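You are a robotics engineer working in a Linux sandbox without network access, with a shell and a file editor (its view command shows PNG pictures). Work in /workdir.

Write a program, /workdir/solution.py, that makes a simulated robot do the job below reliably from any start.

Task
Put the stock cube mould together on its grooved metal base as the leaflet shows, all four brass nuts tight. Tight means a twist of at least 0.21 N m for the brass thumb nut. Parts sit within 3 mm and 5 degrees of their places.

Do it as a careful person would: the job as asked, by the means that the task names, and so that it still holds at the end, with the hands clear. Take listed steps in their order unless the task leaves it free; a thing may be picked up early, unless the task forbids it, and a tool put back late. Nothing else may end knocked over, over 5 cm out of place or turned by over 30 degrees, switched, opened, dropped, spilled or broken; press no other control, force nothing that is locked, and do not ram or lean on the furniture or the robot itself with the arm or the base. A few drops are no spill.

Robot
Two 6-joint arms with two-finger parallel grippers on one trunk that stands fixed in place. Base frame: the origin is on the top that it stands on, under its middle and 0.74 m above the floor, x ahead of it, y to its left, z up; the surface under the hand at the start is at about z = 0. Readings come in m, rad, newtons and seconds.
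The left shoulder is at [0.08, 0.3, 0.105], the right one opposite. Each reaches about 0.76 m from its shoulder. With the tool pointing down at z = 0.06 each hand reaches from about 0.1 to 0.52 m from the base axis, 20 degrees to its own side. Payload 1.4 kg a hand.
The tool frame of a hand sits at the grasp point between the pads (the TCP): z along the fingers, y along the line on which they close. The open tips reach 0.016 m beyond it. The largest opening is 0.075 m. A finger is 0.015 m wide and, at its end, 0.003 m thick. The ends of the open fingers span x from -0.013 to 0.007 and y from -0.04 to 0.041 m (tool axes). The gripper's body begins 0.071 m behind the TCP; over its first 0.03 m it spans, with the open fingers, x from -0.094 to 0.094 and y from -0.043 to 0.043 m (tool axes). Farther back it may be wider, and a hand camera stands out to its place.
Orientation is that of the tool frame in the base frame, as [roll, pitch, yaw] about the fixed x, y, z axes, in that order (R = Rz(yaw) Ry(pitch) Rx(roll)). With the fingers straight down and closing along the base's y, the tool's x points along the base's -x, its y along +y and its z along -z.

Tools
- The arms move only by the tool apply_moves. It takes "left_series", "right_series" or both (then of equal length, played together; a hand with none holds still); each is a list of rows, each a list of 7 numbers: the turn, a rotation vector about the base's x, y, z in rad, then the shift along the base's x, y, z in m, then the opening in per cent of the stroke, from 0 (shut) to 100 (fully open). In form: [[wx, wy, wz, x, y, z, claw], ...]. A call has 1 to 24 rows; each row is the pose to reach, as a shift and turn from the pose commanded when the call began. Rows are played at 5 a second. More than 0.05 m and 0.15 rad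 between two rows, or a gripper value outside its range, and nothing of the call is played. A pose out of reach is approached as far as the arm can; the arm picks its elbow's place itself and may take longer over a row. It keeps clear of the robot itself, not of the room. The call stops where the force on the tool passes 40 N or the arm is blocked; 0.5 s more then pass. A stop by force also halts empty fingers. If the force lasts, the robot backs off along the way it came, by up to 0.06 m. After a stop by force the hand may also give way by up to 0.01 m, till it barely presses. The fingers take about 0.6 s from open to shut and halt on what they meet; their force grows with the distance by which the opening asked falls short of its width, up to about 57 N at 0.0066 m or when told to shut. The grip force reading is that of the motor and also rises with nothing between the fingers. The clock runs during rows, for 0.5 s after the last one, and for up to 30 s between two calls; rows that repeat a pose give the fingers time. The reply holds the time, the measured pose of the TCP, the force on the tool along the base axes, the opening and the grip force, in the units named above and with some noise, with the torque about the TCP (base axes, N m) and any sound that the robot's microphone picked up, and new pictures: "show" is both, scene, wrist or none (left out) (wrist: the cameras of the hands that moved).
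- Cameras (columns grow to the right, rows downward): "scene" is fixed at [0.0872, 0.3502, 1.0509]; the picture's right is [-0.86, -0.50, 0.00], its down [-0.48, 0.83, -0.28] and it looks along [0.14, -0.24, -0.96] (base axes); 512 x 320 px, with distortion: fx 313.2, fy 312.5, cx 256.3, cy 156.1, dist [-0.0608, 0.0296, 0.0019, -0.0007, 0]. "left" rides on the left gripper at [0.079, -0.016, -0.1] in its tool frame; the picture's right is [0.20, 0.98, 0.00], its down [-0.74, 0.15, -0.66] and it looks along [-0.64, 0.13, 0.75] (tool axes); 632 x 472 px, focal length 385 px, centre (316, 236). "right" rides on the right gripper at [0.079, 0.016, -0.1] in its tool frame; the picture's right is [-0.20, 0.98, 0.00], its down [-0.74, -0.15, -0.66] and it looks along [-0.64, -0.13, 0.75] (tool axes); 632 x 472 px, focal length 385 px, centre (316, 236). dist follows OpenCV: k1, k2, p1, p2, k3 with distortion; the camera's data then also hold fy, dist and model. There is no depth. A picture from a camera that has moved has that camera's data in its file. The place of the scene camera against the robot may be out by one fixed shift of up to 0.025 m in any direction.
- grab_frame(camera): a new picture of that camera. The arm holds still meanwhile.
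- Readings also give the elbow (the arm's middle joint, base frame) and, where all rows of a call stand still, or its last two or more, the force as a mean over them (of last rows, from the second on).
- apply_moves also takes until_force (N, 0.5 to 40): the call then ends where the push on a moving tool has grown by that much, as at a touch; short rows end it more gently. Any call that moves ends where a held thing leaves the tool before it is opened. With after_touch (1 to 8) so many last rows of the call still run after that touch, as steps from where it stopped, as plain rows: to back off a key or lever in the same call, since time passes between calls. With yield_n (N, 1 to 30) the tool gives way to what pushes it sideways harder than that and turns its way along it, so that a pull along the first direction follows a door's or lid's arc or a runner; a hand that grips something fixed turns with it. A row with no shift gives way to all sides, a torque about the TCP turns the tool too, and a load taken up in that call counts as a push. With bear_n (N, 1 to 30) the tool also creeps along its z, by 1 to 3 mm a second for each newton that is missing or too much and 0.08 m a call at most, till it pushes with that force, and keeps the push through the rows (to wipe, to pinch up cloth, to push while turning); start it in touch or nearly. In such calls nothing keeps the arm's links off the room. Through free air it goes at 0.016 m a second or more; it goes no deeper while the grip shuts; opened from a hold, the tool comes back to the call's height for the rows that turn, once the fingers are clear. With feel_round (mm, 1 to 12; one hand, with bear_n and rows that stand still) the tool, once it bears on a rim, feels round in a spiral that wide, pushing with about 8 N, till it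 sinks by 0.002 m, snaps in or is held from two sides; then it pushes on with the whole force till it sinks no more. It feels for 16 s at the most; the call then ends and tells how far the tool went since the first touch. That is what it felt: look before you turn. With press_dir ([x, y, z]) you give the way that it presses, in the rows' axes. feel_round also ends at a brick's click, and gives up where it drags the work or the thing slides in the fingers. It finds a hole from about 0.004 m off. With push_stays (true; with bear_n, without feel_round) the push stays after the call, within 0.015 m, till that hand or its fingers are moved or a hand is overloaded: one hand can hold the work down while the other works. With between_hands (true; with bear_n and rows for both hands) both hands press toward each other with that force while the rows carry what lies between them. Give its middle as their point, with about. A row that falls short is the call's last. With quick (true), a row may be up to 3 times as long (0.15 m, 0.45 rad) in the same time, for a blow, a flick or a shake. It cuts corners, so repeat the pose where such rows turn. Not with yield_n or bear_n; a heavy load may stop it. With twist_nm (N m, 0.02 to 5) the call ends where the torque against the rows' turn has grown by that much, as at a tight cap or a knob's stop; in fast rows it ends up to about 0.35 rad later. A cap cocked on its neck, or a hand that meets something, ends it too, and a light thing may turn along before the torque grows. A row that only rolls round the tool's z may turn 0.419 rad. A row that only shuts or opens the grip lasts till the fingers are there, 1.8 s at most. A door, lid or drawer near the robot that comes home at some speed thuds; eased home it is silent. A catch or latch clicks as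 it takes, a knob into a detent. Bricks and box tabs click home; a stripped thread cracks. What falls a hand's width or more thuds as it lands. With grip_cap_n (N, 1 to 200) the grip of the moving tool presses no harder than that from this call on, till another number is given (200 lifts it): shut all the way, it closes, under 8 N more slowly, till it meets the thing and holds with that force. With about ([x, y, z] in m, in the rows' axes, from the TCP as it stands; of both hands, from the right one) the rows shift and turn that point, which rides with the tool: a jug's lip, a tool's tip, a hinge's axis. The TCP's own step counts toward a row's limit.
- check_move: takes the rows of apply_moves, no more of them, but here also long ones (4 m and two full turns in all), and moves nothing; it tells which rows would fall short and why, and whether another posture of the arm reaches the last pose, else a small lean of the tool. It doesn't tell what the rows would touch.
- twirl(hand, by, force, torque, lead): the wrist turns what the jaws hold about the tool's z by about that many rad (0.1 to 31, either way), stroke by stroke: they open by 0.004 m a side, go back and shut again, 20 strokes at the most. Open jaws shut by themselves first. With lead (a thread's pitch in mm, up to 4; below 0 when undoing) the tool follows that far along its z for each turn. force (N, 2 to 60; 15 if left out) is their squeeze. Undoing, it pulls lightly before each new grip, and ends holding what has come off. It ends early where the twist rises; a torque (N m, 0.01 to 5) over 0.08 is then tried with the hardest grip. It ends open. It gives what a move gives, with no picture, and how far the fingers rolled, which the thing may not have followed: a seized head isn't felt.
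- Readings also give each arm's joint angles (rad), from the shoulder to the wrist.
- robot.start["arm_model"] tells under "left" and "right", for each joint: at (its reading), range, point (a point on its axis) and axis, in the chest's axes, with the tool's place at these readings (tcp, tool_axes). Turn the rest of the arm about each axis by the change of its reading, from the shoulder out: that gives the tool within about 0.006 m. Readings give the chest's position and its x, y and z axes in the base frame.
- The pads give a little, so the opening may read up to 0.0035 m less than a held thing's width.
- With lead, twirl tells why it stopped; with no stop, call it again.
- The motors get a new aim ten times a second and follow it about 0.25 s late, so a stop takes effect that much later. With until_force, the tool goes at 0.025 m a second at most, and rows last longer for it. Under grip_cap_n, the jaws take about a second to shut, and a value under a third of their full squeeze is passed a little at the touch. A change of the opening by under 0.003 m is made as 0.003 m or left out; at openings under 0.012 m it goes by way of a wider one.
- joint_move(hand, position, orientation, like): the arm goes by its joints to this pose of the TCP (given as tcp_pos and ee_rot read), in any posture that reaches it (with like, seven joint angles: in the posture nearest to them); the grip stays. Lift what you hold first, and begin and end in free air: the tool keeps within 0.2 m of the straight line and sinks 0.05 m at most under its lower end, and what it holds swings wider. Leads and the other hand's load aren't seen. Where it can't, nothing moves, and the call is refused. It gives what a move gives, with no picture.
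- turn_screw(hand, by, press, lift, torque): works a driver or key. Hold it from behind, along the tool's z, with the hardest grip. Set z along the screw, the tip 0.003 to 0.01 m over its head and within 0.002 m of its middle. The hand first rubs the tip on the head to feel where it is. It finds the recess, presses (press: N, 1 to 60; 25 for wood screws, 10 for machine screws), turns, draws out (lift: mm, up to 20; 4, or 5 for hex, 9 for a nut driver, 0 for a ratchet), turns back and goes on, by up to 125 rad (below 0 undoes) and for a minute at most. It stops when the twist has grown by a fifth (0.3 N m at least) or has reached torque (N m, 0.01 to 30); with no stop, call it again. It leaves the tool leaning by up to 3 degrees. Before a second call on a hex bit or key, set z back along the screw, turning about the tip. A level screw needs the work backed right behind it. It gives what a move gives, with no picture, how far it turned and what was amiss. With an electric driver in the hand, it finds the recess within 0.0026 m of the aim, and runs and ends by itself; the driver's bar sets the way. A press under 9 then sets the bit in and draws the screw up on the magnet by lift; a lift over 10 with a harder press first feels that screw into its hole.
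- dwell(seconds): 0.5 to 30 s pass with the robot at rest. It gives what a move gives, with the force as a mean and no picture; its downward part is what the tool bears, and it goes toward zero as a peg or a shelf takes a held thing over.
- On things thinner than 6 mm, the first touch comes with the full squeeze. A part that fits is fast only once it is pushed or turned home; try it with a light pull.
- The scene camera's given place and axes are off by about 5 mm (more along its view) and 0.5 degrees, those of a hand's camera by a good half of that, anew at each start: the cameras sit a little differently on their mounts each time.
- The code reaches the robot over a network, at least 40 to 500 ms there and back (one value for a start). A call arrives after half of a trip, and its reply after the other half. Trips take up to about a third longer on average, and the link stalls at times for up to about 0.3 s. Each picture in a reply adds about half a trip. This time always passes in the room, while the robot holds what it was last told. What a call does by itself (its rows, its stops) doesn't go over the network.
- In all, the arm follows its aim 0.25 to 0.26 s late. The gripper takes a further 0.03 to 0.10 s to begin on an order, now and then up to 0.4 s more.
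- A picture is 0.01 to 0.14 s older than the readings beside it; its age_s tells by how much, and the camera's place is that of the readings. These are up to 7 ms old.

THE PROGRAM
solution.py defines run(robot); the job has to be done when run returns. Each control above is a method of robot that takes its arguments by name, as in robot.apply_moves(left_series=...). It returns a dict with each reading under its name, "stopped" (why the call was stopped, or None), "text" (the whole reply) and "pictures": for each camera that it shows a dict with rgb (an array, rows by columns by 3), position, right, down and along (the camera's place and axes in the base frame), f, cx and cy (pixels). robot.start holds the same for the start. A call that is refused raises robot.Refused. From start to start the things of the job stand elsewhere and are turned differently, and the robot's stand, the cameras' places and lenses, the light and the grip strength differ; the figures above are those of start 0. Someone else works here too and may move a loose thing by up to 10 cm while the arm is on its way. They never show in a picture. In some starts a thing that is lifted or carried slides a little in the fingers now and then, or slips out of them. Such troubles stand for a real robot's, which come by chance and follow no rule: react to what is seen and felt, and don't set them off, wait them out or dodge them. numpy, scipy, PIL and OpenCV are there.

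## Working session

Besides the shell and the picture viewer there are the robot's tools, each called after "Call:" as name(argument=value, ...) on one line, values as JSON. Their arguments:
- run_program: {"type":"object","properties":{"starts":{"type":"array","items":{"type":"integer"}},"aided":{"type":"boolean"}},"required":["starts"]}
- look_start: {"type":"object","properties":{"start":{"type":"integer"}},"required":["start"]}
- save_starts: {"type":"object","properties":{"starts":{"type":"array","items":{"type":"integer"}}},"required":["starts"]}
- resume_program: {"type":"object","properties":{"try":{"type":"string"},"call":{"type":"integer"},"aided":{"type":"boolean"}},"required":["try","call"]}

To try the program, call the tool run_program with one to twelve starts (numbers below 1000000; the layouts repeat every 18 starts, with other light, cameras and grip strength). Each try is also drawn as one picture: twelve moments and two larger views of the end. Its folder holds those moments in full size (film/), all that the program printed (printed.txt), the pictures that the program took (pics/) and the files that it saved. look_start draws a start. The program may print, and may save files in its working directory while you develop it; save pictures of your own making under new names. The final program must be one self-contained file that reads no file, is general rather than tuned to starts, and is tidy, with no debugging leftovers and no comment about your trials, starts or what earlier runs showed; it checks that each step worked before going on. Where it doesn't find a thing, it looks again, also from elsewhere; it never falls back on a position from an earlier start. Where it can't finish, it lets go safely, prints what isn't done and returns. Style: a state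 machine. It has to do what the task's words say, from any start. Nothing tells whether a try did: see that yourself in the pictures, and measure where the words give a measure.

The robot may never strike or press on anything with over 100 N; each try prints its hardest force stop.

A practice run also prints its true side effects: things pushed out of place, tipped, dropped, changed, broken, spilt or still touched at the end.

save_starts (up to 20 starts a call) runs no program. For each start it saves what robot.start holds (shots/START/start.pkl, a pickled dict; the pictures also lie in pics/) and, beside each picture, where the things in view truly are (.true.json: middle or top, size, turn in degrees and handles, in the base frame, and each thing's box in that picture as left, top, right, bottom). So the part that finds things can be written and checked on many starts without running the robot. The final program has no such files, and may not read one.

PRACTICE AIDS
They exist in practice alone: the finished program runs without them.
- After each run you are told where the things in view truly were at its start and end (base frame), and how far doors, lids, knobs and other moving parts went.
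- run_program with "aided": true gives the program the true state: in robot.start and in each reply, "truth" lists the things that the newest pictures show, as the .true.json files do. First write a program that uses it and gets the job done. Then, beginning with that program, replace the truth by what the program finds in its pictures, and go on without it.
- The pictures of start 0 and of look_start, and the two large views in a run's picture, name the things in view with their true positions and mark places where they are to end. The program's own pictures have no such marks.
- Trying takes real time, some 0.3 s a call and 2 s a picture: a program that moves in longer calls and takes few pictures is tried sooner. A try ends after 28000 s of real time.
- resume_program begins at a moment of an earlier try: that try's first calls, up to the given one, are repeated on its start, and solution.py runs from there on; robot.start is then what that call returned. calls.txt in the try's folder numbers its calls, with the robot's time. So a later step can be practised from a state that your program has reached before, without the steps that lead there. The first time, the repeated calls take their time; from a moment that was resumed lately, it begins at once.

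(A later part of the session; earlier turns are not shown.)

```bash
cd /workdir; cat src/40_arm.py; cat src/60_plan.py
```

```text
# ----------------------------------------------------------------------------------------------
# The arms: kinematics, their errors, and the moves that the robot is asked for
# ----------------------------------------------------------------------------------------------

JOINTS = [0, 1, 3, 4, 5, 6]
STROKE = 0.075
FLIP = np.diag([-1.0, 1.0, -1.0])
# For each joint: how far its command must lead to overcome friction, its backlash (rad), its spring (N m / rad).
DEAD_BAND = np.array([0.006, 0.0115, 0.0095, 0.0105, 0.01, 0.0065])
BACKLASH = np.array([0.0023, 0.0, 0.0, 0.0007, 0.002, 0.0007])
STIFFNESS = np.array([90.0, 95.0, 95.0, 10.0, 11.0, 10.0])
PLAY = spread(0.0012, 0.004)
PARKED = 1.35


def row_between(A, B, claw):
    return [*turn_of(B[:3, :3] @ A[:3, :3].T).tolist(), *(B[:3, 3] - A[:3, 3]).tolist(), float(claw)]


class Chain:
    """A turning base, three pitch joints in one plane, a sideways wrist and a roll."""

    def __init__(self, start, side):
        model = start["arm_model"][side]
        q, self.range = np.array(model["at"])[JOINTS], np.array(model["range"])[JOINTS]
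        point, axis = np.array(model["point"])[JOINTS] + start["chest position"], np.array(model["axis"])[JOINTS]
        self.foot = point[0] * (1, 1, 0)
        self.sign = np.sign(axis[0, 2])
        outward = np.cross(axis[1], EZ)
        wrist = point[4] + axis[4] * (axis[4] @ (point[5] - point[4]))
        plane = np.array([[(p - self.foot) @ outward, p[2]] for p in (point[1], point[2], point[3], wrist)])
        links = np.diff(plane, axis=0)
        self.shoulder, self.lengths = plane[0], np.linalg.norm(links, axis=1)
        self.bends = wrap(np.arctan2(links[:, 0], links[:, 1]) - np.cumsum(q[1:4]))
        self.reach = np.array(model["tool_axes"]) @ (np.array(model["tcp"]) + start["chest position"] - wrist)

    def forward(self, q):
        """The tool's pose, and a point on and the direction of each joint's axis."""
        heading = turn(EZ * self.sign * q[0])
        angles = np.cumsum(q[1:4]) + self.bends
        plane = np.cumsum(np.r_[[self.shoulder], np.c_[np.sin(angles), np.cos(angles)] * self.lengths[:, None]], 0)
        points = self.foot + plane[:, :1] * heading[:, 0] + plane[:, 1:] * EZ
        pitched = heading @ turn(EY * (q[1:4].sum() - np.pi))
        leaned = pitched @ turn(-EX * self.sign * (q[4] - np.pi / 2))
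        R = leaned @ turn(-EZ * self.sign * q[5]) @ FLIP
        axes = np.array([EZ * self.sign, *[heading[:, 1]] * 3, -self.sign * pitched[:, 0], -self.sign * leaned[:, 2]])
        return pose(R, points[3] + R @ self.reach), np.r_[[self.foot], points, points[3:]], axes

    def tool(self, q):
        return self.forward(q)[0]

    def solve(self, T):
        """The joint angles for a tool pose; out of reach, the elbow comes out straight."""
        wrist = T[:3, 3] - T[:3, :3] @ self.reach - self.foot
        heading = np.arctan2(wrist[1], wrist[0])
        R = turn(-EZ * heading) @ T[:3, :3] @ FLIP
        pitch, lean, roll = np.arctan2(R[0, 2], R[2, 2]), -np.arcsin(np.clip(R[1, 2], -1, 1)), np.arctan2(R[1, 0], R[1, 1])
        last = pitch + np.pi + self.bends[2]
        span = np.array([np.hypot(wrist[0], wrist[1]), wrist[2]]) - self.shoulder - self.lengths[2] * np.array([np.sin(last), np.cos(last)])
        upper, lower = self.lengths[:2]
        cosine = (span @ span - upper ** 2 - lower ** 2) / (2 * upper * lower)
        elbow = np.arccos(np.clip(cosine, -1, 1))
        first = np.arctan2(span[0], span[1]) - np.arctan2(lower * np.sin(elbow), upper + lower * np.cos(elbow))
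        q1 = first - self.bends[0]
        q2 = first + elbow - self.bends[1] - q1
        return np.array([self.sign * heading, q1, q2, pitch + np.pi - q1 - q2, np.pi / 2 - self.sign * lean, -self.sign * roll])

    def room(self, q):
        """The least angle that any joint has left, with a straight elbow counted as a limit."""
        return min((q - self.range[:, 0]).min(), (self.range[:, 1] - q).min(), (q[2] + self.bends[1] - self.bends[0] - 0.3) / 2)


class Hand:
    """One arm: where its tool truly is, as far as the filter knows, and how to send it somewhere."""

    def __init__(self, robot, belief, side):
        self.robot, self.belief, self.side = robot, belief, side
        self.chain = Chain(robot.start, side)
        self.outward = 1 if side == "left" else -1
        # Joint offsets (6), the stand's pose (6), sag of four joints (4), passing play at the tool (6).
        self.errors = np.zeros(22)
        self.states = belief.enrol(self, 22)
        self.play_states = slice(self.states.stop - 6, self.states.stop)
        belief.reset(self.states, np.r_[0.012, 0.015, 0.025, 0.04, 0.04, 0.045, spread(0.004, 0.015), 0.028, 0.03, 0.04, 0.03, PLAY])
        self.q, self.slack, self.friction = None, np.zeros(6), np.ones(6)
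        self.held = self.grip = self.picture = None
        self.read(robot.start)
        self.claw = 100.0
        self.camera = Frame(belief)
        self.camera.put(self, inverse(self.reading) @ Picture(robot.start["pictures"][side]).place, spread(0.0025, 0.004))
        self.fingers = Frame(belief)
        self.fingers.put(self, np.eye(4), spread(0.0001, 0.001))

    def nudge(self, change):
        self.errors = self.errors + change

    def save(self):
        return self.errors.copy()

    def restore(self, errors):
        self.errors = errors.copy()

    def loosen(self, deviation):
        self.belief.covariance[self.play_states, self.play_states] += np.diag(deviation ** 2)

    def levers(self, q):
        """For joints 1 to 4, about how hard the arm's weight turns them."""
        T, points, axes = self.chain.forward(q)
        weight = (points[4] + T[:3, 3]) / 2
        return np.cross(weight - points[1:5], axes[1:5])[:, 2] - (0.3, 0.2, 0, 0)

    def bent(self, q):
        return q + self.errors[:6] + np.r_[0, self.errors[12:16] * self.levers(q), 0]

    def stand(self):
        foot = pose(np.eye(3), self.chain.foot)
        return foot @ step(self.errors[6:12]) @ inverse(foot)

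    def pose_at(self, q):
        return self.stand() @ self.chain.tool(self.bent(q)) @ step(self.errors[16:])

    def pose(self):
        return self.pose_at(self.q)

    def sensitivity(self):
        _, points, axes = self.chain.forward(self.bent(self.q))
        joints = adjoint(self.stand()) @ np.c_[np.cross(points, axes), axes].T
        twists = np.zeros((6, STATES))
        twists[:, self.states] = np.c_[joints, adjoint(pose(np.eye(3), self.chain.foot)),
                                       joints[:, 1:5] * self.levers(self.q), adjoint(self.pose())]
        return twists

    def solve(self, T):
        """The joint readings at which the tool truly is at T, and the room that the joints have there."""
        bent = self.chain.solve(inverse(self.stand()) @ T @ inverse(step(self.errors[16:])))
        q = 2 * bent - self.bent(bent - self.errors[:6]) - self.errors[:6]
        return q, self.chain.room(q)

    def fade(self, kept):
        """Keeps only a share of what is known about the play at the tool."""
        play, covariance = self.play_states, self.belief.covariance
        self.errors[16:] *= kept
        covariance[play, :] *= kept
        covariance[:, play] *= kept
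        covariance[play, play] += np.diag((1 - kept ** 2) * PLAY ** 2)

    def recall(self, q):
        """Thinks of the arm as standing at other readings, to study a picture that was taken there."""
        if q is not self.q:
            self.q = q
            self.fade(0.0)

    def read(self, reply):
        """Takes in the readings of a reply. The play at the tool changes as the arm moves."""
        side = self.side
        reading = pose(Rotation.from_euler("xyz", reply[side + "_ee_rot"]).as_matrix(), reply[side + "_tcp_pos"])
        self.motors = (self.chain.solve(reading) + np.array(reply[side + "_joint angles"])[JOINTS]) / 2
        if self.q is None:
            self.q = self.motors
        else:
            self.q = np.clip(self.q, self.motors - BACKLASH, self.motors + BACKLASH)
            moved = twist_of(inverse(self.reading) @ reading)
            self.fade(np.exp(-np.linalg.norm(moved[:3]) / 0.04 - np.linalg.norm(moved[3:]) / 0.3 - 0.15))
        self.reading = reading
        self.opening, self.grip_force = reply[side + "_opening"], reply[side + "_grasp_force"]
        self.force, self.torque = np.array(reply[side + "_force"]), np.array(reply[side + "_ft_torque"])
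        self.reply = reply

    def play(self, changes, claws=None, touch=False, speed=1.0, **options):
        """Plays changes of the joint commands, in as many rows as they need."""
        start, command = self.q, self.q + self.slack
        limits = self.chain.range + (0.012, -0.012)
        changes = [np.clip(command + change, *limits.T) - command for change in changes]
        rows = [(command, self.chain.tool(command), self.claw)]
        for change, claw in zip(changes, claws or [self.claw] * len(changes)):
            before = rows[-1]
            for count in itertools.count(1):
                postures = np.linspace(before[0], command + change, count + 1)[1:]
                poses = [before[1], *map(self.chain.tool, postures)]
                gaps = np.array([twist_of(inverse(A) @ B) for A, B in zip(poses, poses[1:])])
                if max(np.linalg.norm(gaps[:, :3], axis=1).max() / 0.047, np.linalg.norm(gaps[:, 3:], axis=1).max() / 0.14,
                       np.abs(postures[0] - before[0]).max() / 0.2) < speed:
                    break
            rows += [(q, T, claw) for q, T in zip(postures, poses[1:])]
        if np.abs(rows[-1][0] - rows[-2][0]).max() > 0.06:
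            rows.append(rows[-1])
        if speed > 1:
            options["quick"] = True
        while len(rows) > 1:
            series = [row_between(rows[0][1], T, claw) for _, T, claw in rows[1:25]]
            reply = self.robot.apply_moves(**{self.side + "_series": series}, **options)
            self.read(reply)
            rows = rows[len(series):]
            self.claw = rows[0][2]
            short = next((why for what, why in reply.items() if "out of reach" in what), None)
            if reply["stopped"] or short:
                self.slack = np.zeros(6)
                raise (Setback if reply["stopped"] else OutOfReach)(f"{self.side} arm: {reply['stopped'] or short}")
        self.note_slack(start, changes, touch)

    def note_slack(self, start, changes, touch):
        """Keeps track of how far each command now leads its joint, and learns the dead bands."""
        steps = np.diff([np.zeros(6), *changes], axis=0)
        last = np.zeros(6)
        for one in steps:
            last = np.where(one * last >= 0, last + one, np.where(np.abs(one) > 0.002, one, last))
        way, band, steady = np.sign(last), self.dead_band(self.q), np.abs(changes[-1] - last) < 0.002
        driven = ((np.abs(last) > 2.3 * band) | steady & ((self.q - start) * way > 0.003)) & (not touch)
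        self.q = np.where(driven, self.motors - way * BACKLASH, self.q)
        grown = changes[-1] - (self.q - start)
        if np.abs(changes[-1]).max() < 0.4 and (np.abs(self.slack) < 1.5 * band).all():
            turned = driven & steady & (self.slack * way < -0.85 * band)
            self.friction += 0.15 * turned * (np.clip(self.friction * np.abs(grown) / band / 2, 0.4, 2.2) - self.friction)
        self.slack = self.slack + grown
        if not touch:
            self.slack = np.where(driven, way * band, np.clip(self.slack, -1.4 * band, 1.4 * band))

    def dead_band(self, q):
        """How far each command has to lead before its joint moves; the shoulder sticks more at long reach."""
        return DEAD_BAND * self.friction * (1, 1 + 1.8 * self.levers(q)[0], 1, 1, 1, 1)

    def follow(self, path, claws=None, pushes=None, **options):
        """Goes through these joint readings; each command leads by what the joint's friction swallows.

        With pushes (a force at the tool for each row, base axes) it also leads by what the springs give.
        """
        changes, before, band = [], self.q, self.dead_band(path[-1])
        slack = np.clip(self.slack, -band, band)
        for k, q in enumerate(path):
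            way = q - before
            slack = np.where(np.abs(way) > 0.0015, np.sign(way) * band, slack)
            spring = 0.0
            if pushes is not None:
                T, points, axes = self.chain.forward(q)
                spring = np.cross(axes, T[:3, 3] - points) @ pushes[k] / STIFFNESS
            changes.append(q - self.q + slack + spring - self.slack)
            before = np.where(np.abs(way) > 0.0015, q, before)
        self.play(changes, claws, **options)

    def relax(self):
        """Takes back whatever push the arm has built up."""
        self.follow([self.q], touch=True)

    def trace(self, poses, **options):
        self.follow([self.posture(T) for T in poses], **options)

    def posture(self, T):
        """The joint readings for a pose; the tool leans outward or inward about its point if only that reaches it."""
        out = (T[:3, 3] - self.chain.foot) * (1, 1, 0)
        axis = np.cross(out, EZ) / np.linalg.norm(out)
        for lean in sorted(np.arange(45, -30 if np.linalg.norm(out) < 0.25 else -1, -1) * 0.02, key=abs):
            q, _ = self.solve(pose(turn(axis * lean) @ T[:3, :3], T[:3, 3]))
            roll = np.clip(q[5], *(self.chain.range[5] + (0.035, -0.035)))
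            if abs(roll - q[5]) < 0.15 and self.chain.room(np.r_[q[:5], roll]) > 0.03:
                return np.r_[q[:5], roll]
        raise OutOfReach(f"the {self.side} arm can't reach {T[:3, 3].round(3)}")

    def barred(self, T):
        """Whether the robot would halt this arm for its own body's sake on the way down to a pose."""
        postures = [*np.linspace(self.q, self.solve(raised(T, 0.1))[0], 6)[1:], self.solve(T)[0]]
        here = self.chain.tool(self.q + self.slack)
        series = [row_between(here, self.chain.tool(q), 60.0) for q in postures]
        return f"row {len(series)}: the arm would meet the robot's body" in self.robot.check_move(**{self.side + "_series": series})["text"]

    def line(self, goal, pace=0.03):
        """Poses along the straight way from here to a goal."""
        here = self.pose()
        shift, spin = goal[:3, 3] - here[:3, 3], turn_of(goal[:3, :3] @ here[:3, :3].T)
        count = int(max(np.linalg.norm(shift) / pace, np.linalg.norm(spin) / 0.13)) + 1
        return [pose(turn(spin * k / count) @ here[:3, :3], here[:3, 3] + shift * k / count) for k in range(1, count + 1)]

    def go(self, goal, pace=0.025, **options):
        self.trace(self.line(goal, pace), **options)

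    def points(self, opening=None):
        return gripper_points(self.claw * STROKE / 100 if opening is None else opening, self.camera.local[:3, 3])

    def loaded_points(self):
        if self.held is None:
            return self.points()
        return np.r_[self.points(self.opening), apply(self.held.local, self.held.shape.outline())]

    def miss(self, goal):
        """Shift and turn (base axes) that are still missing to a pose."""
        here = self.pose()
        return np.r_[goal[:3, 3] - here[:3, 3], turn_of(goal[:3, :3] @ here[:3, :3].T)]

    def settle(self, goal, side=0.001, height=0.0015, lean=0.015, yaw=0.008, tries=3):
        """Corrects the pose until it is within these bounds of the goal; gives the number of moves made."""
        goal, bounds = self.pose_at(self.posture(goal)), np.array([side, side, height, lean, lean, yaw])
        for done in range(tries):
            miss = self.miss(goal)
            if (np.abs(miss) < bounds).all():
                return done
            T, points, axes = self.chain.forward(self.q)
            slopes = np.c_[np.cross(axes, T[:3, 3] - points), axes].T / bounds[:, None]
            options, leads = [], self.slack / self.dead_band(self.q)
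            for moving in itertools.product((False, True), repeat=6):
                change = np.zeros(6)
                if any(moving):
                    change[list(moving)] = np.linalg.lstsq(slopes[:, list(moving)], miss / bounds, rcond=None)[0]
                reverses = np.abs(np.sign(change) - leads) * moving
                cost = np.sum((miss / bounds - slopes @ change) ** 2) + 0.15 * sum(moving) + 0.1 * reverses.sum()
                options.append((cost, change))
            change = min(options, key=lambda option: option[0])[1]
            if not change.any():
                return done
            self.follow([np.clip(self.q + change, *self.chain.range.T)])
        return tries

    def stance(self, heading, radius=0.14, spin=0.0):
        """A pose high over the table, at a heading counted from straight ahead toward the arm's own side."""
        heading *= self.outward
        return tool_down(self.chain.foot + (radius * np.cos(heading), radius * np.sin(heading), 0.15), heading + spin)

    def parked(self):
        return raised(self.stance(PARKED, 0.22), 0.06)

    def heading_to(self, T):
        return np.arctan2(T[1, 3] - self.chain.foot[1], T[0, 3] - self.chain.foot[0])

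    def open_to(self, width, rows=1, **options):
        claw = float(np.clip(100 * width / STROKE, 0, 100))
        self.play([np.zeros(6)] * rows, [claw] * rows, touch=True, **options)

    def look(self):
        """A new picture of the hand's camera, with the gripper taken out of it."""
        reply = self.robot.apply_moves(**{self.side + "_series": [[0.0] * 6 + [self.claw]]}, show="wrist")
        before = self.q
        self.read(reply)
        self.slack = self.slack - (self.q - before)
        picture = self.picture = Picture(reply["pictures"][self.side])
        picture.free[int(0.82 * picture.height):] = 0
        for hull in finger_hulls(self.opening):
            picture.block(apply(inverse(self.camera.local), hull), 5)
        return picture

    def calibrate(self, data):
        """Finds the camera's place on the hand from the fingers in its picture."""
        picture = Picture(data)
        self.fingers.shape = fingers_shape(self.opening)
        self.belief.observe(picture, self.camera, [self.fingers], [[self.fingers]])


# ----------------------------------------------------------------------------------------------
# Choosing the hand, the grip and the way
# ----------------------------------------------------------------------------------------------

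TILTS = np.r_[0:0.65:0.1, -0.2, -0.4]
BEARABLE = 4.0


class Grip:
    """A way to hold a part. Tips is the pose of the finger tips on it, with z toward the hand."""

    def __init__(self, tips, tilt, width, opening, cost):
        self.tips, self.tilt, self.width, self.opening, self.cost = tips, tilt, width, opening, cost
        self.tool = tips @ tool_down((0, 0, 0), 0, tilt) @ flat(z=-FINGER_TIP)


def grips(tips, places, width, opening, cost=0.0, tilt_cost=0.5):
    return [Grip(tips @ flat(place), tilt, width, opening, cost + max(tilt_cost * tilt, -2 * tilt) + 12 * abs(place))
            for place in places for tilt in TILTS]


GRIPS = {"long slat": grips(flat(z=0.020), (0, -0.03, 0.03, -0.06, 0.06), 0.005, 0.018),
         "cross slat": grips(flat(z=0.019), (-0.002, -0.032, 0.028), 0.005, 0.016, tilt_cost=1.2),
         "lid": grips(flat(z=0.016), (0,), 0.0155, 0.034) + grips(flat(z=0.016, yaw=np.pi / 2), (0,), 0.047, 0.064, 1.0),
         "bar": grips(flat(z=0.004), (0, -0.025, 0.025, -0.05, 0.05), 0.024, 0.040),
         "nut": grips(flat(z=0.005), (0,), 0.027, 0.042)}
# The height over its seat at which each part is lined up.
GATES = {"long slat": 0.016, "cross slat": 0.034, "lid": 0.012, "bar": 0.030, "nut": 0.010}

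# A pose on the base or in a rack, or on the table if the parent is None. Seats are the places of the leaflet.
Target = collections.namedtuple("Target", "parent local seat")
# The grip fits the part once the part's frame is turned by spin.
Plan = collections.namedtuple("Plan", "cost hand part grip spin target")


def where(target):
    return target.local if target.parent is None else target.parent.pose() @ target.local


def upright(T):
    return flat(*T[:3, 3], yaw_of(T))


class Reach:
    """A hand at a part or a target, whose frame is turned by spin to suit it."""

    def __init__(self, room, hand, site, spin, tool, cost):
        self.room, self.hand, self.site, self.spin, self.tool, self.cost = room, hand, site, spin, tool, cost

    def allowed(self):
        return self.tool is None or self.room.leeway(self.tool) > 0.03 or not self.hand.barred(self.room.toward_foot(self.tool, 0.006))


class Planner:
    def __init__(self, belief, hands, room):
        self.belief, self.hands, self.room = belief, hands, room
        self.mishaps = []

    def strain(self, hand, T, rise, opening, part, margin=0.04):
        """The cost of working at a tool pose and a little above it: it grows near joint limits and obstacles."""
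        if np.linalg.norm(T[:2, 3] - hand.chain.foot[:2]) > 0.66:
            return np.inf
        room = hand.solve(T)[1]
        if room > margin:
            room = min(room, hand.solve(raised(T, rise))[1])
        if room <= margin:
            return np.inf
        gap = self.room.clearance(apply(T, hand.points(opening)), [part])
        return 0.03 / room + np.exp(-gap / 0.004) + 0.5 * np.exp(-self.room.leeway(T) / 0.02)

    def aversion(self, hand, T):
        """The cost of going back to about where something went wrong."""
        twists = [twist_of(inverse(T) @ other) for culprit, other in self.mishaps if culprit is hand]
        return sum(1.5 * np.exp(-np.linalg.norm(twist[:3]) / 0.12 - np.linalg.norm(twist[3:]) / 0.6) for twist in twists)

    def reaches(self, part, sites, rise, ways):
        """For each way (a hand and a grip), the bearable reaches at some sites, which come with the part's pose there."""
        found = collections.defaultdict(list)
        for (hand, grip), (site, T) in itertools.product(ways, sites):
            for spin in hand.heading_to(T) - yaw_of(T) + np.arange(-1.8, 1.9, 0.45) if part.kind == "nut" else (0.0, np.pi):
                tool = T @ flat(yaw=spin) @ grip.tool
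                cost = self.strain(hand, tool, rise, grip.opening, part)
                if cost < BEARABLE:
                    found[hand, grip].append(Reach(self.room, hand, site, spin, tool, cost + self.aversion(hand, tool)))
        return found

    def picks(self, part):
        if part.parent in self.hands:
            return {(part.parent, part.parent.grip): [Reach(self.room, part.parent, part, 0.0, None, 0.0)]}
        return self.reaches(part, [(part, upright(part.pose()))], 0.02, itertools.product(self.hands, GRIPS[part.kind]))

    def places(self, part, targets, ways):
        rise = GATES[part.kind] if targets[0].seat else 0.015
        return self.reaches(part, [(target, where(target)) for target in targets], rise, ways)

    @staticmethod
    def join(picks, places, limit=np.inf):
        """The cheapest plan with the same hand and grip at both ends, if there is one under a limit."""
        pairs = [(way[1].cost + pick.cost + place.cost, way, pick, place)
                 for way in picks for pick in picks[way] for place in places.get(way, ())]
        for cost, (hand, grip), pick, place in sorted(pairs, key=lambda pair: pair[0]):
            if cost < limit and pick.allowed and place.allowed:
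                return Plan(cost, hand, pick.site, grip, pick.spin, place.site._replace(local=place.site.local @ flat(yaw=place.spin)))
        return None

    def stopovers(self, part):
        """Places where a part can be set down to be gripped anew: empty slots for slats, bare table for the rest."""
        if part.kind.endswith("slat"):
            for rack in self.belief.known("long rack", part.kind.replace("slat", "rack")):
                taken = [other.local[1, 3] for other in self.belief.family(rack) if other is not rack]
                for y in rack.shape.slots:
                    if all(abs(y - other) > 0.01 for other in taken):
                        yield Target(rack, flat(0, y, RACK_FLOOR), False)
            return
        spots = sorted(itertools.product(np.arange(0.14, 0.45, 0.03), np.arange(-0.36, 0.37, 0.03)),
                       key=lambda spot: np.hypot(spot[0] - 0.24, spot[1]))
        for x, y in spots:
            for yaw in (0,) if part.kind == "nut" else np.arange(6) * np.pi / 6:
                if self.room.vacant(part, flat(x, y, 0, yaw)):
                    yield Target(None, flat(x, y, 0, yaw), False)

    def plan(self, parts, seats):
        """The cheapest way to bring one of the parts to one of the seats, or to a stopover on the way."""
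        ways = list(itertools.product(self.hands, GRIPS[parts[0].kind]))
        picks, places = {part: self.picks(part) for part in parts}, self.places(parts[0], seats, ways)
        parts = sorted(parts, key=lambda part: min((pick.cost for some in picks[part].values() for pick in some), default=np.inf))
        best = None
        for part in parts:
            best = self.join(picks[part], places, best.cost if best else np.inf) or best
        if best is None or best.cost > BEARABLE:
            for count, stop in enumerate(itertools.islice(self.stopovers(parts[0]), 60)):
                there, limit = self.places(parts[0], [stop], ways), best.cost - 1 if best else np.inf
                first = self.join(picks[parts[0]], there, limit)
                if first and (second := self.join(there, places, limit - first.cost)):
                    best = first._replace(cost=first.cost + second.cost + 1)
                if best and count >= 10:
                    break
        return best

    def aside(self, part):
        """A plan to set a held part down anywhere safe."""
        picks = self.picks(part)
        return next(filter(None, (self.join(picks, self.places(part, [stop], picks)) for stop in self.stopovers(part))), None)

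    def strokes(self, nut):
        """The hand, its grip and the run of yaws (clockwise) that turn a nut on its stud farthest at a time."""
        options = []
        for hand, grip in itertools.product(self.hands, GRIPS["nut"]):
            run, heading = [], hand.heading_to(nut.pose())
            cost = 2.5 * abs(grip.tilt) + self.aversion(hand, flat(*nut.pose()[:3, 3], heading) @ grip.tool)
            for yaw in heading + np.arange(2.4, -2.41, -0.1):
                fine = self.strain(hand, flat(*nut.pose()[:3, 3], yaw) @ grip.tool, 0.003, grip.opening, nut, 0.07) < 0.9
                run = run + [yaw] if fine else []
                if len(run) > 6:
                    options.append((min(0.1 * len(run), 3.3) - cost - 0.01 * abs(len(run) - 33), hand, grip, np.array(run)))
        if not options:
            raise Setback("no hand can turn this nut")
        return max(options, key=lambda option: option[0])[1:]
```

```bash
cd /workdir; cat src/70_bench.py src/74_fit.py
```

```text
# ----------------------------------------------------------------------------------------------
# The bench: moving about, keeping an eye on the parts, finding and gripping them
# ----------------------------------------------------------------------------------------------

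CARRY_HEIGHT = 0.108
SHAKEN = spread(0.003, 0.01)
SLIPPED = spread((0.004, 0.0005, 0.004), (0.01, 0.1, 0.02))

View = collections.namedtuple("View", "hand picture q")


def eye_of(view):
    return view.hand.pose_at(view.q) @ view.hand.camera.local


def covers(shape, T, other):
    """Whether a shape lying at T covers the middle of another pose."""
    return (np.abs(apply(inverse(T), other[:3, 3])[:2]) < np.array(shape.size[:2]) / 2 + 0.006).all()


def play_in_seat(kind):
    if kind.endswith("slat"):
        return spread((0.0005, 0.0005, 0.0001), (0.015, 0.001, 0.003))
    if kind == "nut":
        return spread((0.0003, 0.0003, 0.001), 0.005)
    return spread((0.001, 0.001, 0.0004), (0.005, 0.005, 0.008))


def lodge(part, parent, local):
    part.seat = local
    part.put(parent, local, play_in_seat(part.kind))


class Bench:
    def __init__(self, robot):
        self.robot, self.belief = robot, Belief()
        self.hands = [Hand(robot, self.belief, side) for side in SIDES]
        self.room = Room(self.belief, self.hands)
        self.planner = Planner(self.belief, self.hands, self.room)
        self.things = {kind: [self.belief.part(kind) for _ in range(count)] for kind, (count, _) in LOOKS.items()}
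        self.base = self.things["base"][0]
        for size in ("long", "cross"):
            rack = self.things[size + " rack"][0]
            for y in rack.shape.slots:
                lodge(self.belief.part(size + " slat"), rack, flat(0, y, RACK_FLOOR))
        self.hints, self.last_seen, self.working = {kind: [] for kind in SHAPES}, {}, None

    # Moving about

    @staticmethod
    def headroom(hand, T):
        """How far a hand at T has to rise for it and its load to clear all parts."""
        return max(0.0, CARRY_HEIGHT - apply(T, hand.loaded_points())[:, 2].min())

    def lifted(self, hand, T):
        out = (T[:3, 3] - hand.chain.foot) * (1, 1, 0)
        return shifted(T, EZ * self.headroom(hand, T) + out * max(0.0, 0.14 / np.linalg.norm(out) - 1))

    def travel(self, hand, goal, opening=None):
        """Goes up, over and down to a pose, after the other hand has made way. Empty fingers take an opening on the way."""
        if self.working not in (None, hand):
            self.park(self.working)
        self.working = hand
        up = [hand.posture(T) for T in hand.line(self.lifted(hand, hand.pose()))]
        over = self.lifted(hand, goal)
        down = [hand.posture(shifted(goal, (over - goal)[:3, 3] * share)) for share in (1, 0.5, 0)]
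        first, last, points = up[-1], down[0], hand.loaded_points()
        drawn_in = hand.posture(hand.stance(0, 0.2))
        ways = []
        for stops in ([], [np.r_[last[0], first[1:]]], [np.r_[first[0], last[1:]]],
                      [np.r_[q[0], drawn_in[1:5], q[5]] for q in (first, last)]):
            stops = [first, *stops, last]
            way = [q for a, b in zip(stops, stops[1:]) for q in np.linspace(a, b, int(np.abs(b - a).max() / 0.15) + 2)[1:]]
            gap = min(min(self.room.clearance(apply(T, points), [hand.held]), self.room.leeway(T)) for T in map(hand.pose_at, way))
            ways.append((gap - 0.002 * len(stops), way))
            if gap > 0.012:
                break
        way = max(ways, key=lambda way: way[0])[1] + down[1:]
        claw = hand.claw if opening is None or hand.held else 100 * opening / STROKE
        hand.follow(up + way, [hand.claw] * len(up) + [claw] * len(way))

    def park(self, hand):
        self.travel(hand, hand.parked())
        self.working = None

    def rise(self, hand):
        """Draws a hand straight up out of the work."""
        if (height := min(0.04, self.headroom(hand, hand.pose()))) > 0.005:
            hand.go(raised(hand.pose(), height), 0.012)

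    def retreat(self, hand):
        """Gets a hand clear after a mishap. It keeps only a part that it truly carries."""
        if hand.held:
            hand.open_to(0, 3)
            if hand.opening < 0.002:
                self.forget(hand.held)
                hand.held = None
        if hand.held is None and hand.claw == 0:
            hand.relax()
            hand.open_to(hand.opening + 0.014, 2, grip_cap_n=200)
        self.rise(hand)

    # Keeping an eye on the parts

    def in_view(self, hand):
        """The known parts near a hand, with those that sit in something set back to their seats."""
        parts = [part for part in self.belief.known() if apart(part.root().pose(), hand.pose()) < 0.36]
        for part in parts:
            if part.seat is not None:
                lodge(part, part.parent, part.seat)
        return parts

    def sight(self, hand, *need, doubts=(), alone=(), may_hide=None):
        """Takes a picture in which the parts in need, with all that they are in or hold, have to be as believed."""
        picture, held = hand.look(), [hand.held] if hand.held else []
        if held and hand.opening < 0.002:
            raise Lost(hand.held)
        groups = [self.belief.family(part) for part in need] + [[part] for part in (*alone, *held)]
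        parts = list(dict.fromkeys(self.in_view(hand) + sum(groups, [])))
        doubts = [{hand: SHAKEN, **{part: SLIPPED / 2 for part in held}}, *({part: 2 * SLIPPED} for part in held),
                  *doubts, {hand: 2.5 * SHAKEN}]
        return self.belief.observe(picture, hand.camera, parts, groups, doubts, may_hide)

    def watch(self, hand, part, may_hide=None):
        """Looks at the held part, if any, and at a part that someone may have moved, if any."""
        root = part and part.root()
        if part and self.sight(hand, part, alone={part} - {root}, doubts=[{root: lying(0.012, 0.15)}], may_hide=may_hide):
            return
        if hand.held and not self.sight(hand):
            raise Lost(hand.held)
        if part:
            raise Lost(part if part is not root and self.sight(hand, root) else root)

    def recount(self, picture, hand, rack):
        """Slots look alike, so a rack is also tried one slot to either side. Gives the match that is kept."""
        before, results = self.belief.save(), []
        for slots in (0, -1, 1):
            rack.local = rack.local @ flat(y=slots * np.diff(rack.shape.slots)[0])
            match = Match.of(self.belief.learn(picture, hand.camera, self.belief.family(rack)).values())
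            results.append((match.points * (match.edges - 0.45) - 12 * abs(slots), match, self.belief.save() if slots else before))
            self.belief.restore(before)
        _, match, saved = max(results, key=lambda result: result[0])
        self.belief.restore(saved)
        return match

    @staticmethod
    def aim(hand, goal, look, rounds=2, **bounds):
        """Looks and corrects until the tool is at goal(), which changes with each look."""
        for _ in range(rounds):
            look()
            if not hand.settle(goal(), **bounds):
                return

    # Finding parts

    def missing(self):
        return [kind for kind, things in self.things.items() if any(part.local is None for part in things)]

    def forget(self, part):
        self.last_seen[part] = part.pose()
        self.hints[part.kind] = [(0.7, flat(*part.pose()[:2, 3], 0, yaw_of(part.pose())))]
        part.parent = part.local = part.seat = None

    def taken(self, T):
        """Whether a known part lies at this place."""
        return any(covers(part.shape, part.pose(), T) for part in self.belief.known() if part.parent is None)

    def sightings(self, picture, eye, kind):
        added = {part.shape.colour: 0.7 for part in self.belief.family(self.things[kind][0])} if kind == "base" else {}
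        return sightings(picture, eye, kind, {**added, **LOOKS[kind][1]})

    def confirm(self, view, kind, place):
        """Takes a missing part to lie near a place if its edges show there."""
        hand, part = view.hand, next(part for part in self.things[kind] if part.local is None)
        yaws = (0.0, np.pi) if part in self.last_seen and len(self.belief.family(part)) > 1 else (0.0,)
        others, before, results = self.in_view(hand), self.belief.save(), []
        for yaw in yaws:
            part.put(None, place @ flat(yaw=yaw), lying(0.014, 0.12))
            family = self.belief.family(part)
            matches = self.belief.observe(view.picture, hand.camera, others + family, [family], [{hand: SHAKEN}])
            if matches and kind.endswith("rack"):
                matches = [self.recount(view.picture, hand, part)]
            found, doubt, after = part.local, self.belief.doubt(part, hand.camera), self.belief.save()
            self.belief.restore(before)
            if matches and matches[0].good(0.62 if kind == "nut" else 0.7, 40) and doubt[:2].max() < 0.004 and not self.taken(found):
                results.append((matches[0].edges, after))
        if results:
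            self.belief.restore(max(results, key=lambda result: result[0])[1])
            for other in self.belief.known("bar", "nut"):
                if other is not part and other.parent is None and covers(part.shape, part.local, other.pose()):
                    self.forget(other)

    @staticmethod
    def view(hand):
        return View(hand, hand.look(), hand.q)

    def review(self, views):
        """Learns what some views show of the known parts."""
        for view in views:
            view.hand.recall(view.q)
            if known := self.in_view(view.hand):
                self.belief.observe(view.picture, view.hand.camera, known, [known], [{view.hand: SHAKEN}])

    def seek(self, view, kind, fresh):
        """Tries the hints for a kind of part that a view's fresh sightings bear out."""
        view.hand.recall(view.q)
        self.hints[kind] += fresh
        tried = []
        for _, place in sorted(self.hints[kind], key=lambda hint: -hint[0]):
            outline = apply(inverse(eye_of(view)) @ place, SHAPES[kind].outline())
            shown = view.picture.lookup(view.picture.free, view.picture.pixels(outline)).mean() > 0.65
            backed = any(apart(place, T) < 0.05 and merit > 0.55 for merit, T in fresh)
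            repeated = any(apart(place, T) < 0.02 and abs(wrap(yaw_of(place) - yaw_of(T), np.pi)) < 0.2 for T in tried)
            if kind in self.missing() and shown and backed and not repeated and not self.taken(place) and len(tried) < 4:
                tried.append(place)
                self.confirm(view, kind, place)

    def discover(self, views):
        """Looks for the missing parts in some views, the large ones first, and charts the table."""
        postures = [hand.q for hand in self.hands]
        self.review(views)
        for kind in self.missing():
            seen = [(view, fresh) for view in views if (fresh := self.sightings(view.picture, eye_of(view), kind))]
            for view, fresh in sorted(seen, key=lambda pair: -pair[1][0][0]):
                if kind in self.missing():
                    self.seek(view, kind, fresh)
            if len(views) > 1 and kind not in self.missing():
                self.review([view for view, _ in seen])
        self.room.chart([(view.picture, eye_of(view)) for view in views])
        for hand, q in zip(self.hands, postures):
            hand.recall(q)

    def glance(self, data):
        """Takes hints from a picture of the scene camera."""
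        picture = Picture(data)
        for kind in self.missing():
            self.hints[kind] += self.sightings(picture, picture.place, kind)

    def sweep(self, radius=0.14, spin=0.0):
        """Swings the hands over the table, looking for parts and mapping what is in the way."""
        views = []
        for hand in self.lookouts():
            for heading in np.linspace(-1.25 if radius < 0.16 else -0.8, PARKED if radius < 0.16 else 0.7, 7):
                with contextlib.suppress(OutOfReach):
                    self.travel(hand, hand.stance(heading, radius, spin * hand.outward), STROKE)
                    views.append(self.view(hand))
        self.discover(views)

    def lookouts(self):
        """The hands to search with: a hand that holds something is not put aside."""
        return [hand for hand in self.hands if hand.held] or self.hands

    def vantages(self, T, back=0.03, height=0.135, hands=None):
        """Hands and poses from which a place can be seen well, the easiest first."""
        options = []
        for hand in hands or self.lookouts():
            for spin, tilt in itertools.product((0, -0.8, 0.8, -1.6, 1.6), (0, 0.2, 0.4)):
                yaw = hand.heading_to(T) + spin
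                view = self.lifted(hand, tool_down(flat(*T[:2, 3], height, yaw)[:3] @ (-back - 0.2 * tilt, 0, 0, 1), yaw, tilt))
                cost = self.planner.strain(hand, view, 0, STROKE, hand.held) + tilt + 0.3 * abs(spin)
                if cost < BEARABLE:
                    options.append((cost + self.planner.aversion(hand, view), hand, view))
        return [option[1:] for option in sorted(options, key=lambda option: option[0])]

    def visit_hints(self, kind, count):
        """Takes a closer look at the likeliest places of a missing kind of part."""
        for _ in range(count):
            hints = [hint for hint in self.hints[kind] if not self.taken(hint[1])]
            if kind not in self.missing() or not hints:
                return
            place = max(hints, key=lambda hint: hint[0])[1]
            for hand, view in self.vantages(place, 0.03 + SHAPES[kind].size[0] / 5)[:1]:
                with contextlib.suppress(OutOfReach):
                    self.travel(hand, view, STROKE)
                self.discover([self.view(hand)])
            self.hints[kind] = [hint for hint in self.hints[kind] if apart(hint[1], place) > 0.03]

    # Gripping

    def pick(self, plan):
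        hand, part, grip = plan.hand, plan.part, plan.grip
        above = apply(inverse(grip.tips), part.shape.outline())[:, 2].max() + 0.009

        def goal(height=0.0):
            return raised(upright(part.pose()) @ flat(yaw=plan.spin) @ grip.tool, height)

        def look():
            self.watch(hand, part)

        planned = part.pose()
        self.travel(hand, goal(0.06), grip.opening)
        look()
        if part.root().kind.endswith("rack"):
            self.recount(hand.picture, hand, part.root())
        if apart(planned, part.pose()) > 0.03:
            raise Setback(f"the {part.kind} has been moved")
        hand.go(goal(above))
        self.aim(hand, lambda: goal(above), look, side=0.002, height=0.003, lean=0.03, yaw=0.03)
        hand.go(goal())
        self.aim(hand, goal, look, side=0.0015, height=0.002, lean=0.025, yaw=0.025)
        hand.open_to(0, 2)
        if abs(hand.opening - grip.width) > 0.003:
            hand.open_to(grip.opening, 2)
            raise Setback(f"the fingers didn't close on the {part.kind} as they should")
        part.seat, hand.held, hand.grip = None, part, grip
        part.put(hand, inverse(hand.pose()) @ upright(part.pose()) @ flat(yaw=plan.spin),
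                 spread((0.0008, 0.0015, 0.0008), (0.025, 0.015, 0.025)))


# ----------------------------------------------------------------------------------------------
# Putting a held part into its place
# ----------------------------------------------------------------------------------------------

# How high over its seat a part may seem to be and still be home: about half of what it stands out when caught.
HOME = {"long slat": 0.0035, "cross slat": 0.0035, "lid": 0.0035, "bar": 0.007, "nut": 0.003}


def astray(part, T):
    """How far a part's underside is off a pose at most: sideways, and upward."""
    outline = part.shape.outline()
    outline = outline[outline[:, 2] == 0]
    off = apply(inverse(T) @ part.pose(), outline) - outline
    return np.abs(off[:, :2]).max(), off[:, 2].max()


class Fitting:
    def __init__(self, bench, plan):
        self.bench, self.hand, self.part, self.target = bench, plan.hand, plan.part, plan.target
        self.gate = GATES[self.part.kind] if self.target.seat else 0.016
        self.slotted = self.part.kind == "long slat" or self.part.kind == "cross slat" and not self.target.seat
        self.pitch = 0.004 / (self.part.shape.size[0] / 2)

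    def goal(self, z, x=0.0, y=0.0, yaw=0.0, pitch=0.0):
        """The tool pose that has the part this far off its target."""
        return where(self.target) @ flat(x, y, z, yaw) @ pose(turn(-EY * pitch), 0) @ inverse(self.part.local)

    def height(self):
        return astray(self.part, where(self.target))[1]

    def interlocked(self):
        """Whether a cross slat is so deep in the long slats that it could drag them out with it."""
        if self.part.kind != "cross slat" or not self.target.seat or self.target.parent.local is None:
            return False
        sideways, upward = astray(self.part, where(self.target))
        return sideways < 0.012 and upward < 0.02

    def look(self):
        self.bench.watch(self.hand, self.target.parent, may_hide=self.target.parent if self.part.kind == "lid" else None)

    def carry(self):
        """Lifts the part and brings it over its target. The lid hides the base, so that is first seen from two sides."""
        bench, hand = self.bench, self.hand
        bench.rise(hand)
        bench.watch(hand, None)
        if self.part.kind == "lid" and self.target.seat:
            for spin in (0.9, -0.9):
                bench.travel(hand, shifted(self.goal(0.05), turn(EZ * (spin + yaw_of(self.goal(0)))) @ (-0.07, 0, 0)))
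                bench.watch(hand, self.target.parent)
        bench.travel(hand, self.goal(self.gate + 0.03))
        self.look()

    def fit(self):
        hand, drift = self.hand, 0.0
        if self.target.parent is None:
            hand.go(self.goal(self.gate))
            hand.go(self.goal(-0.002), 0.005, touch=True)
            return
        ready = (self.gate, 0.003, 0, 0, self.pitch) if self.slotted else (self.gate,)
        for attempt in range(4):
            if not self.interlocked():
                hand.go(self.goal(*ready))
                self.bench.aim(hand, lambda: self.goal(*ready), self.look, 3, side=0.001, height=0.0015 if self.slotted else 0.0025)
            elif attempt > 1:
                break
            if self.slotted:
                self.slot_in(drift)
            else:
                self.ease_in(0.5 + 0.5 * attempt)
            self.look()
            if self.height() < HOME[self.part.kind]:
                if self.part.kind == "lid" and apart(self.part.pose(), where(self.target)) > 0.0009:
                    self.bench.aim(hand, lambda: self.goal(0.002), self.look, 3, side=0.0006, height=0.001, lean=0.01)
                return
            drift = np.clip(drift + 0.7 * (inverse(where(self.target)) @ self.part.pose())[1, 3], -0.003, 0.003)
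        raise Setback(f"the {self.part.kind} doesn't go home")

    def slot_in(self, drift):
        """Feels a slat's near end into its slot, draws it up against the slot's end, and lets the rest down."""
        pitch = self.pitch
        path = [(0.012, 0.003, 0, pitch)] + [(0.008, 0.003, yaw, pitch) for yaw in (0, 0.012, 0.025, 0, -0.012, -0.025, -0.012, 0)]
        pushes = [(0, 0, 0)] * 2 + [(0, 0, -1)] * 7
        path += [(0.006, 0, 0, pitch), (0.005, 0, 0, 0.8 * pitch), (0.004, 0, 0, 0.4 * pitch)]
        pushes += [(-1.5, 0, -1), (-2.5, 0, -1), (-2.5, 0, -1)]
        for k, yaw in enumerate((0, 0.012, 0, -0.012, 0, 0.015, 0, -0.015, 0, 0)):
            path.append((max(0.0, 0.003 - 0.001 * k), 0, yaw, 0))
            pushes.append((-2.0 * (k < 5), 0, -2))
        poses = [self.goal(z, x, -drift, yaw, slope) for z, x, yaw, slope in path]
        self.hand.trace(poses, pushes=np.array(pushes) @ where(self.target)[:3, :3].T, touch=True)

    def ease_in(self, sway):
        """Lets the part down in short steps that steer it back over its seat, and wriggles it where it catches."""
        hand, catches = self.hand, 0
        if self.height() > self.gate - 0.003:
            hand.go(self.goal(self.gate - 0.004))
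            hand.settle(self.goal((inverse(where(self.target)) @ self.part.pose())[2, 3]), side=0.0012, height=0.002, tries=2)
        for count in range(1, 16):
            before = self.height()
            hand.trace([self.goal(max(before - drop, -0.001)) for drop in (0.0025, 0.005)], touch=True)
            if self.height() < 0.0015:
                return
            caught = self.height() > before - 0.0012
            if caught or count % 3 == 2:
                self.look()
            if caught:
                if catches == 3 or catches and self.height() < HOME[self.part.kind]:
                    return
                catches += 1
                self.wriggle(sway + 0.5 * catches)

    def wriggle(self, sway):
        """Presses the part down lightly while it sways round its place; a slat between notches only sways lengthwise."""
        height, angles = self.height(), np.arange(20) * np.pi / 4
        across = not (self.part.kind == "cross slat" and height < 0.022)
        size = np.interp(angles, (0, 2 * np.pi, 3.5 * np.pi, angles[-1]), (0.4, 1, 1, 0))
        heights = np.interp(angles, (0, 3 * np.pi), (height, max(0.0, height - 0.004)))
        rounds = np.c_[np.cos(angles), across * np.sin(angles), across * np.sin(1.5 * angles)] * size[:, None]
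        poses = [self.goal(z, *offset) for z, offset in zip(heights, rounds * (0.0015, 0.0015, 0.012))]
        self.hand.trace(poses, pushes=(rounds * (sway, sway, 0) - EZ) @ where(self.target)[:3, :3].T, touch=True)

    def release(self):
        hand, part, target = self.hand, self.part, self.target
        hand.relax()
        local = inverse(target.parent.pose()) @ part.pose() if target.seat and self.height() > HOME[part.kind] else target.local
        hand.open_to(hand.grip.opening, 2)
        hand.held = None
        part.put(target.parent, local, spread((0.0015, 0.0015, 0.002), (0.03, 0.02, 0.015)) if target.parent else lying(0.004, 0.04))
        hand.go(raised(hand.pose(), 0.035), 0.012)

    def inspect(self):
        """Makes sure that the part sits in its target after it was let go."""
        bench, hand, part, target = self.bench, self.hand, self.part, self.target
        if part.kind == "lid":
            for _, view in bench.vantages(part.pose(), 0.13, hands=[hand])[:1]:
                bench.travel(hand, view)
        doubt = spread((0.003, 0.003, 0.007), (0.08, 0.05, 0.03)) if target.parent else lying(0.01, 0.1)
        if not bench.sight(hand, part, alone=[part], doubts=[{part: doubt}]):
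            raise Lost(part)
        if target.parent:
            sideways, upward = astray(part, where(target))
            if sideways > 0.004 or upward > HOME[part.kind]:
                raise Setback(f"the {part.kind} isn't home")
            lodge(part, target.parent, target.local)
```

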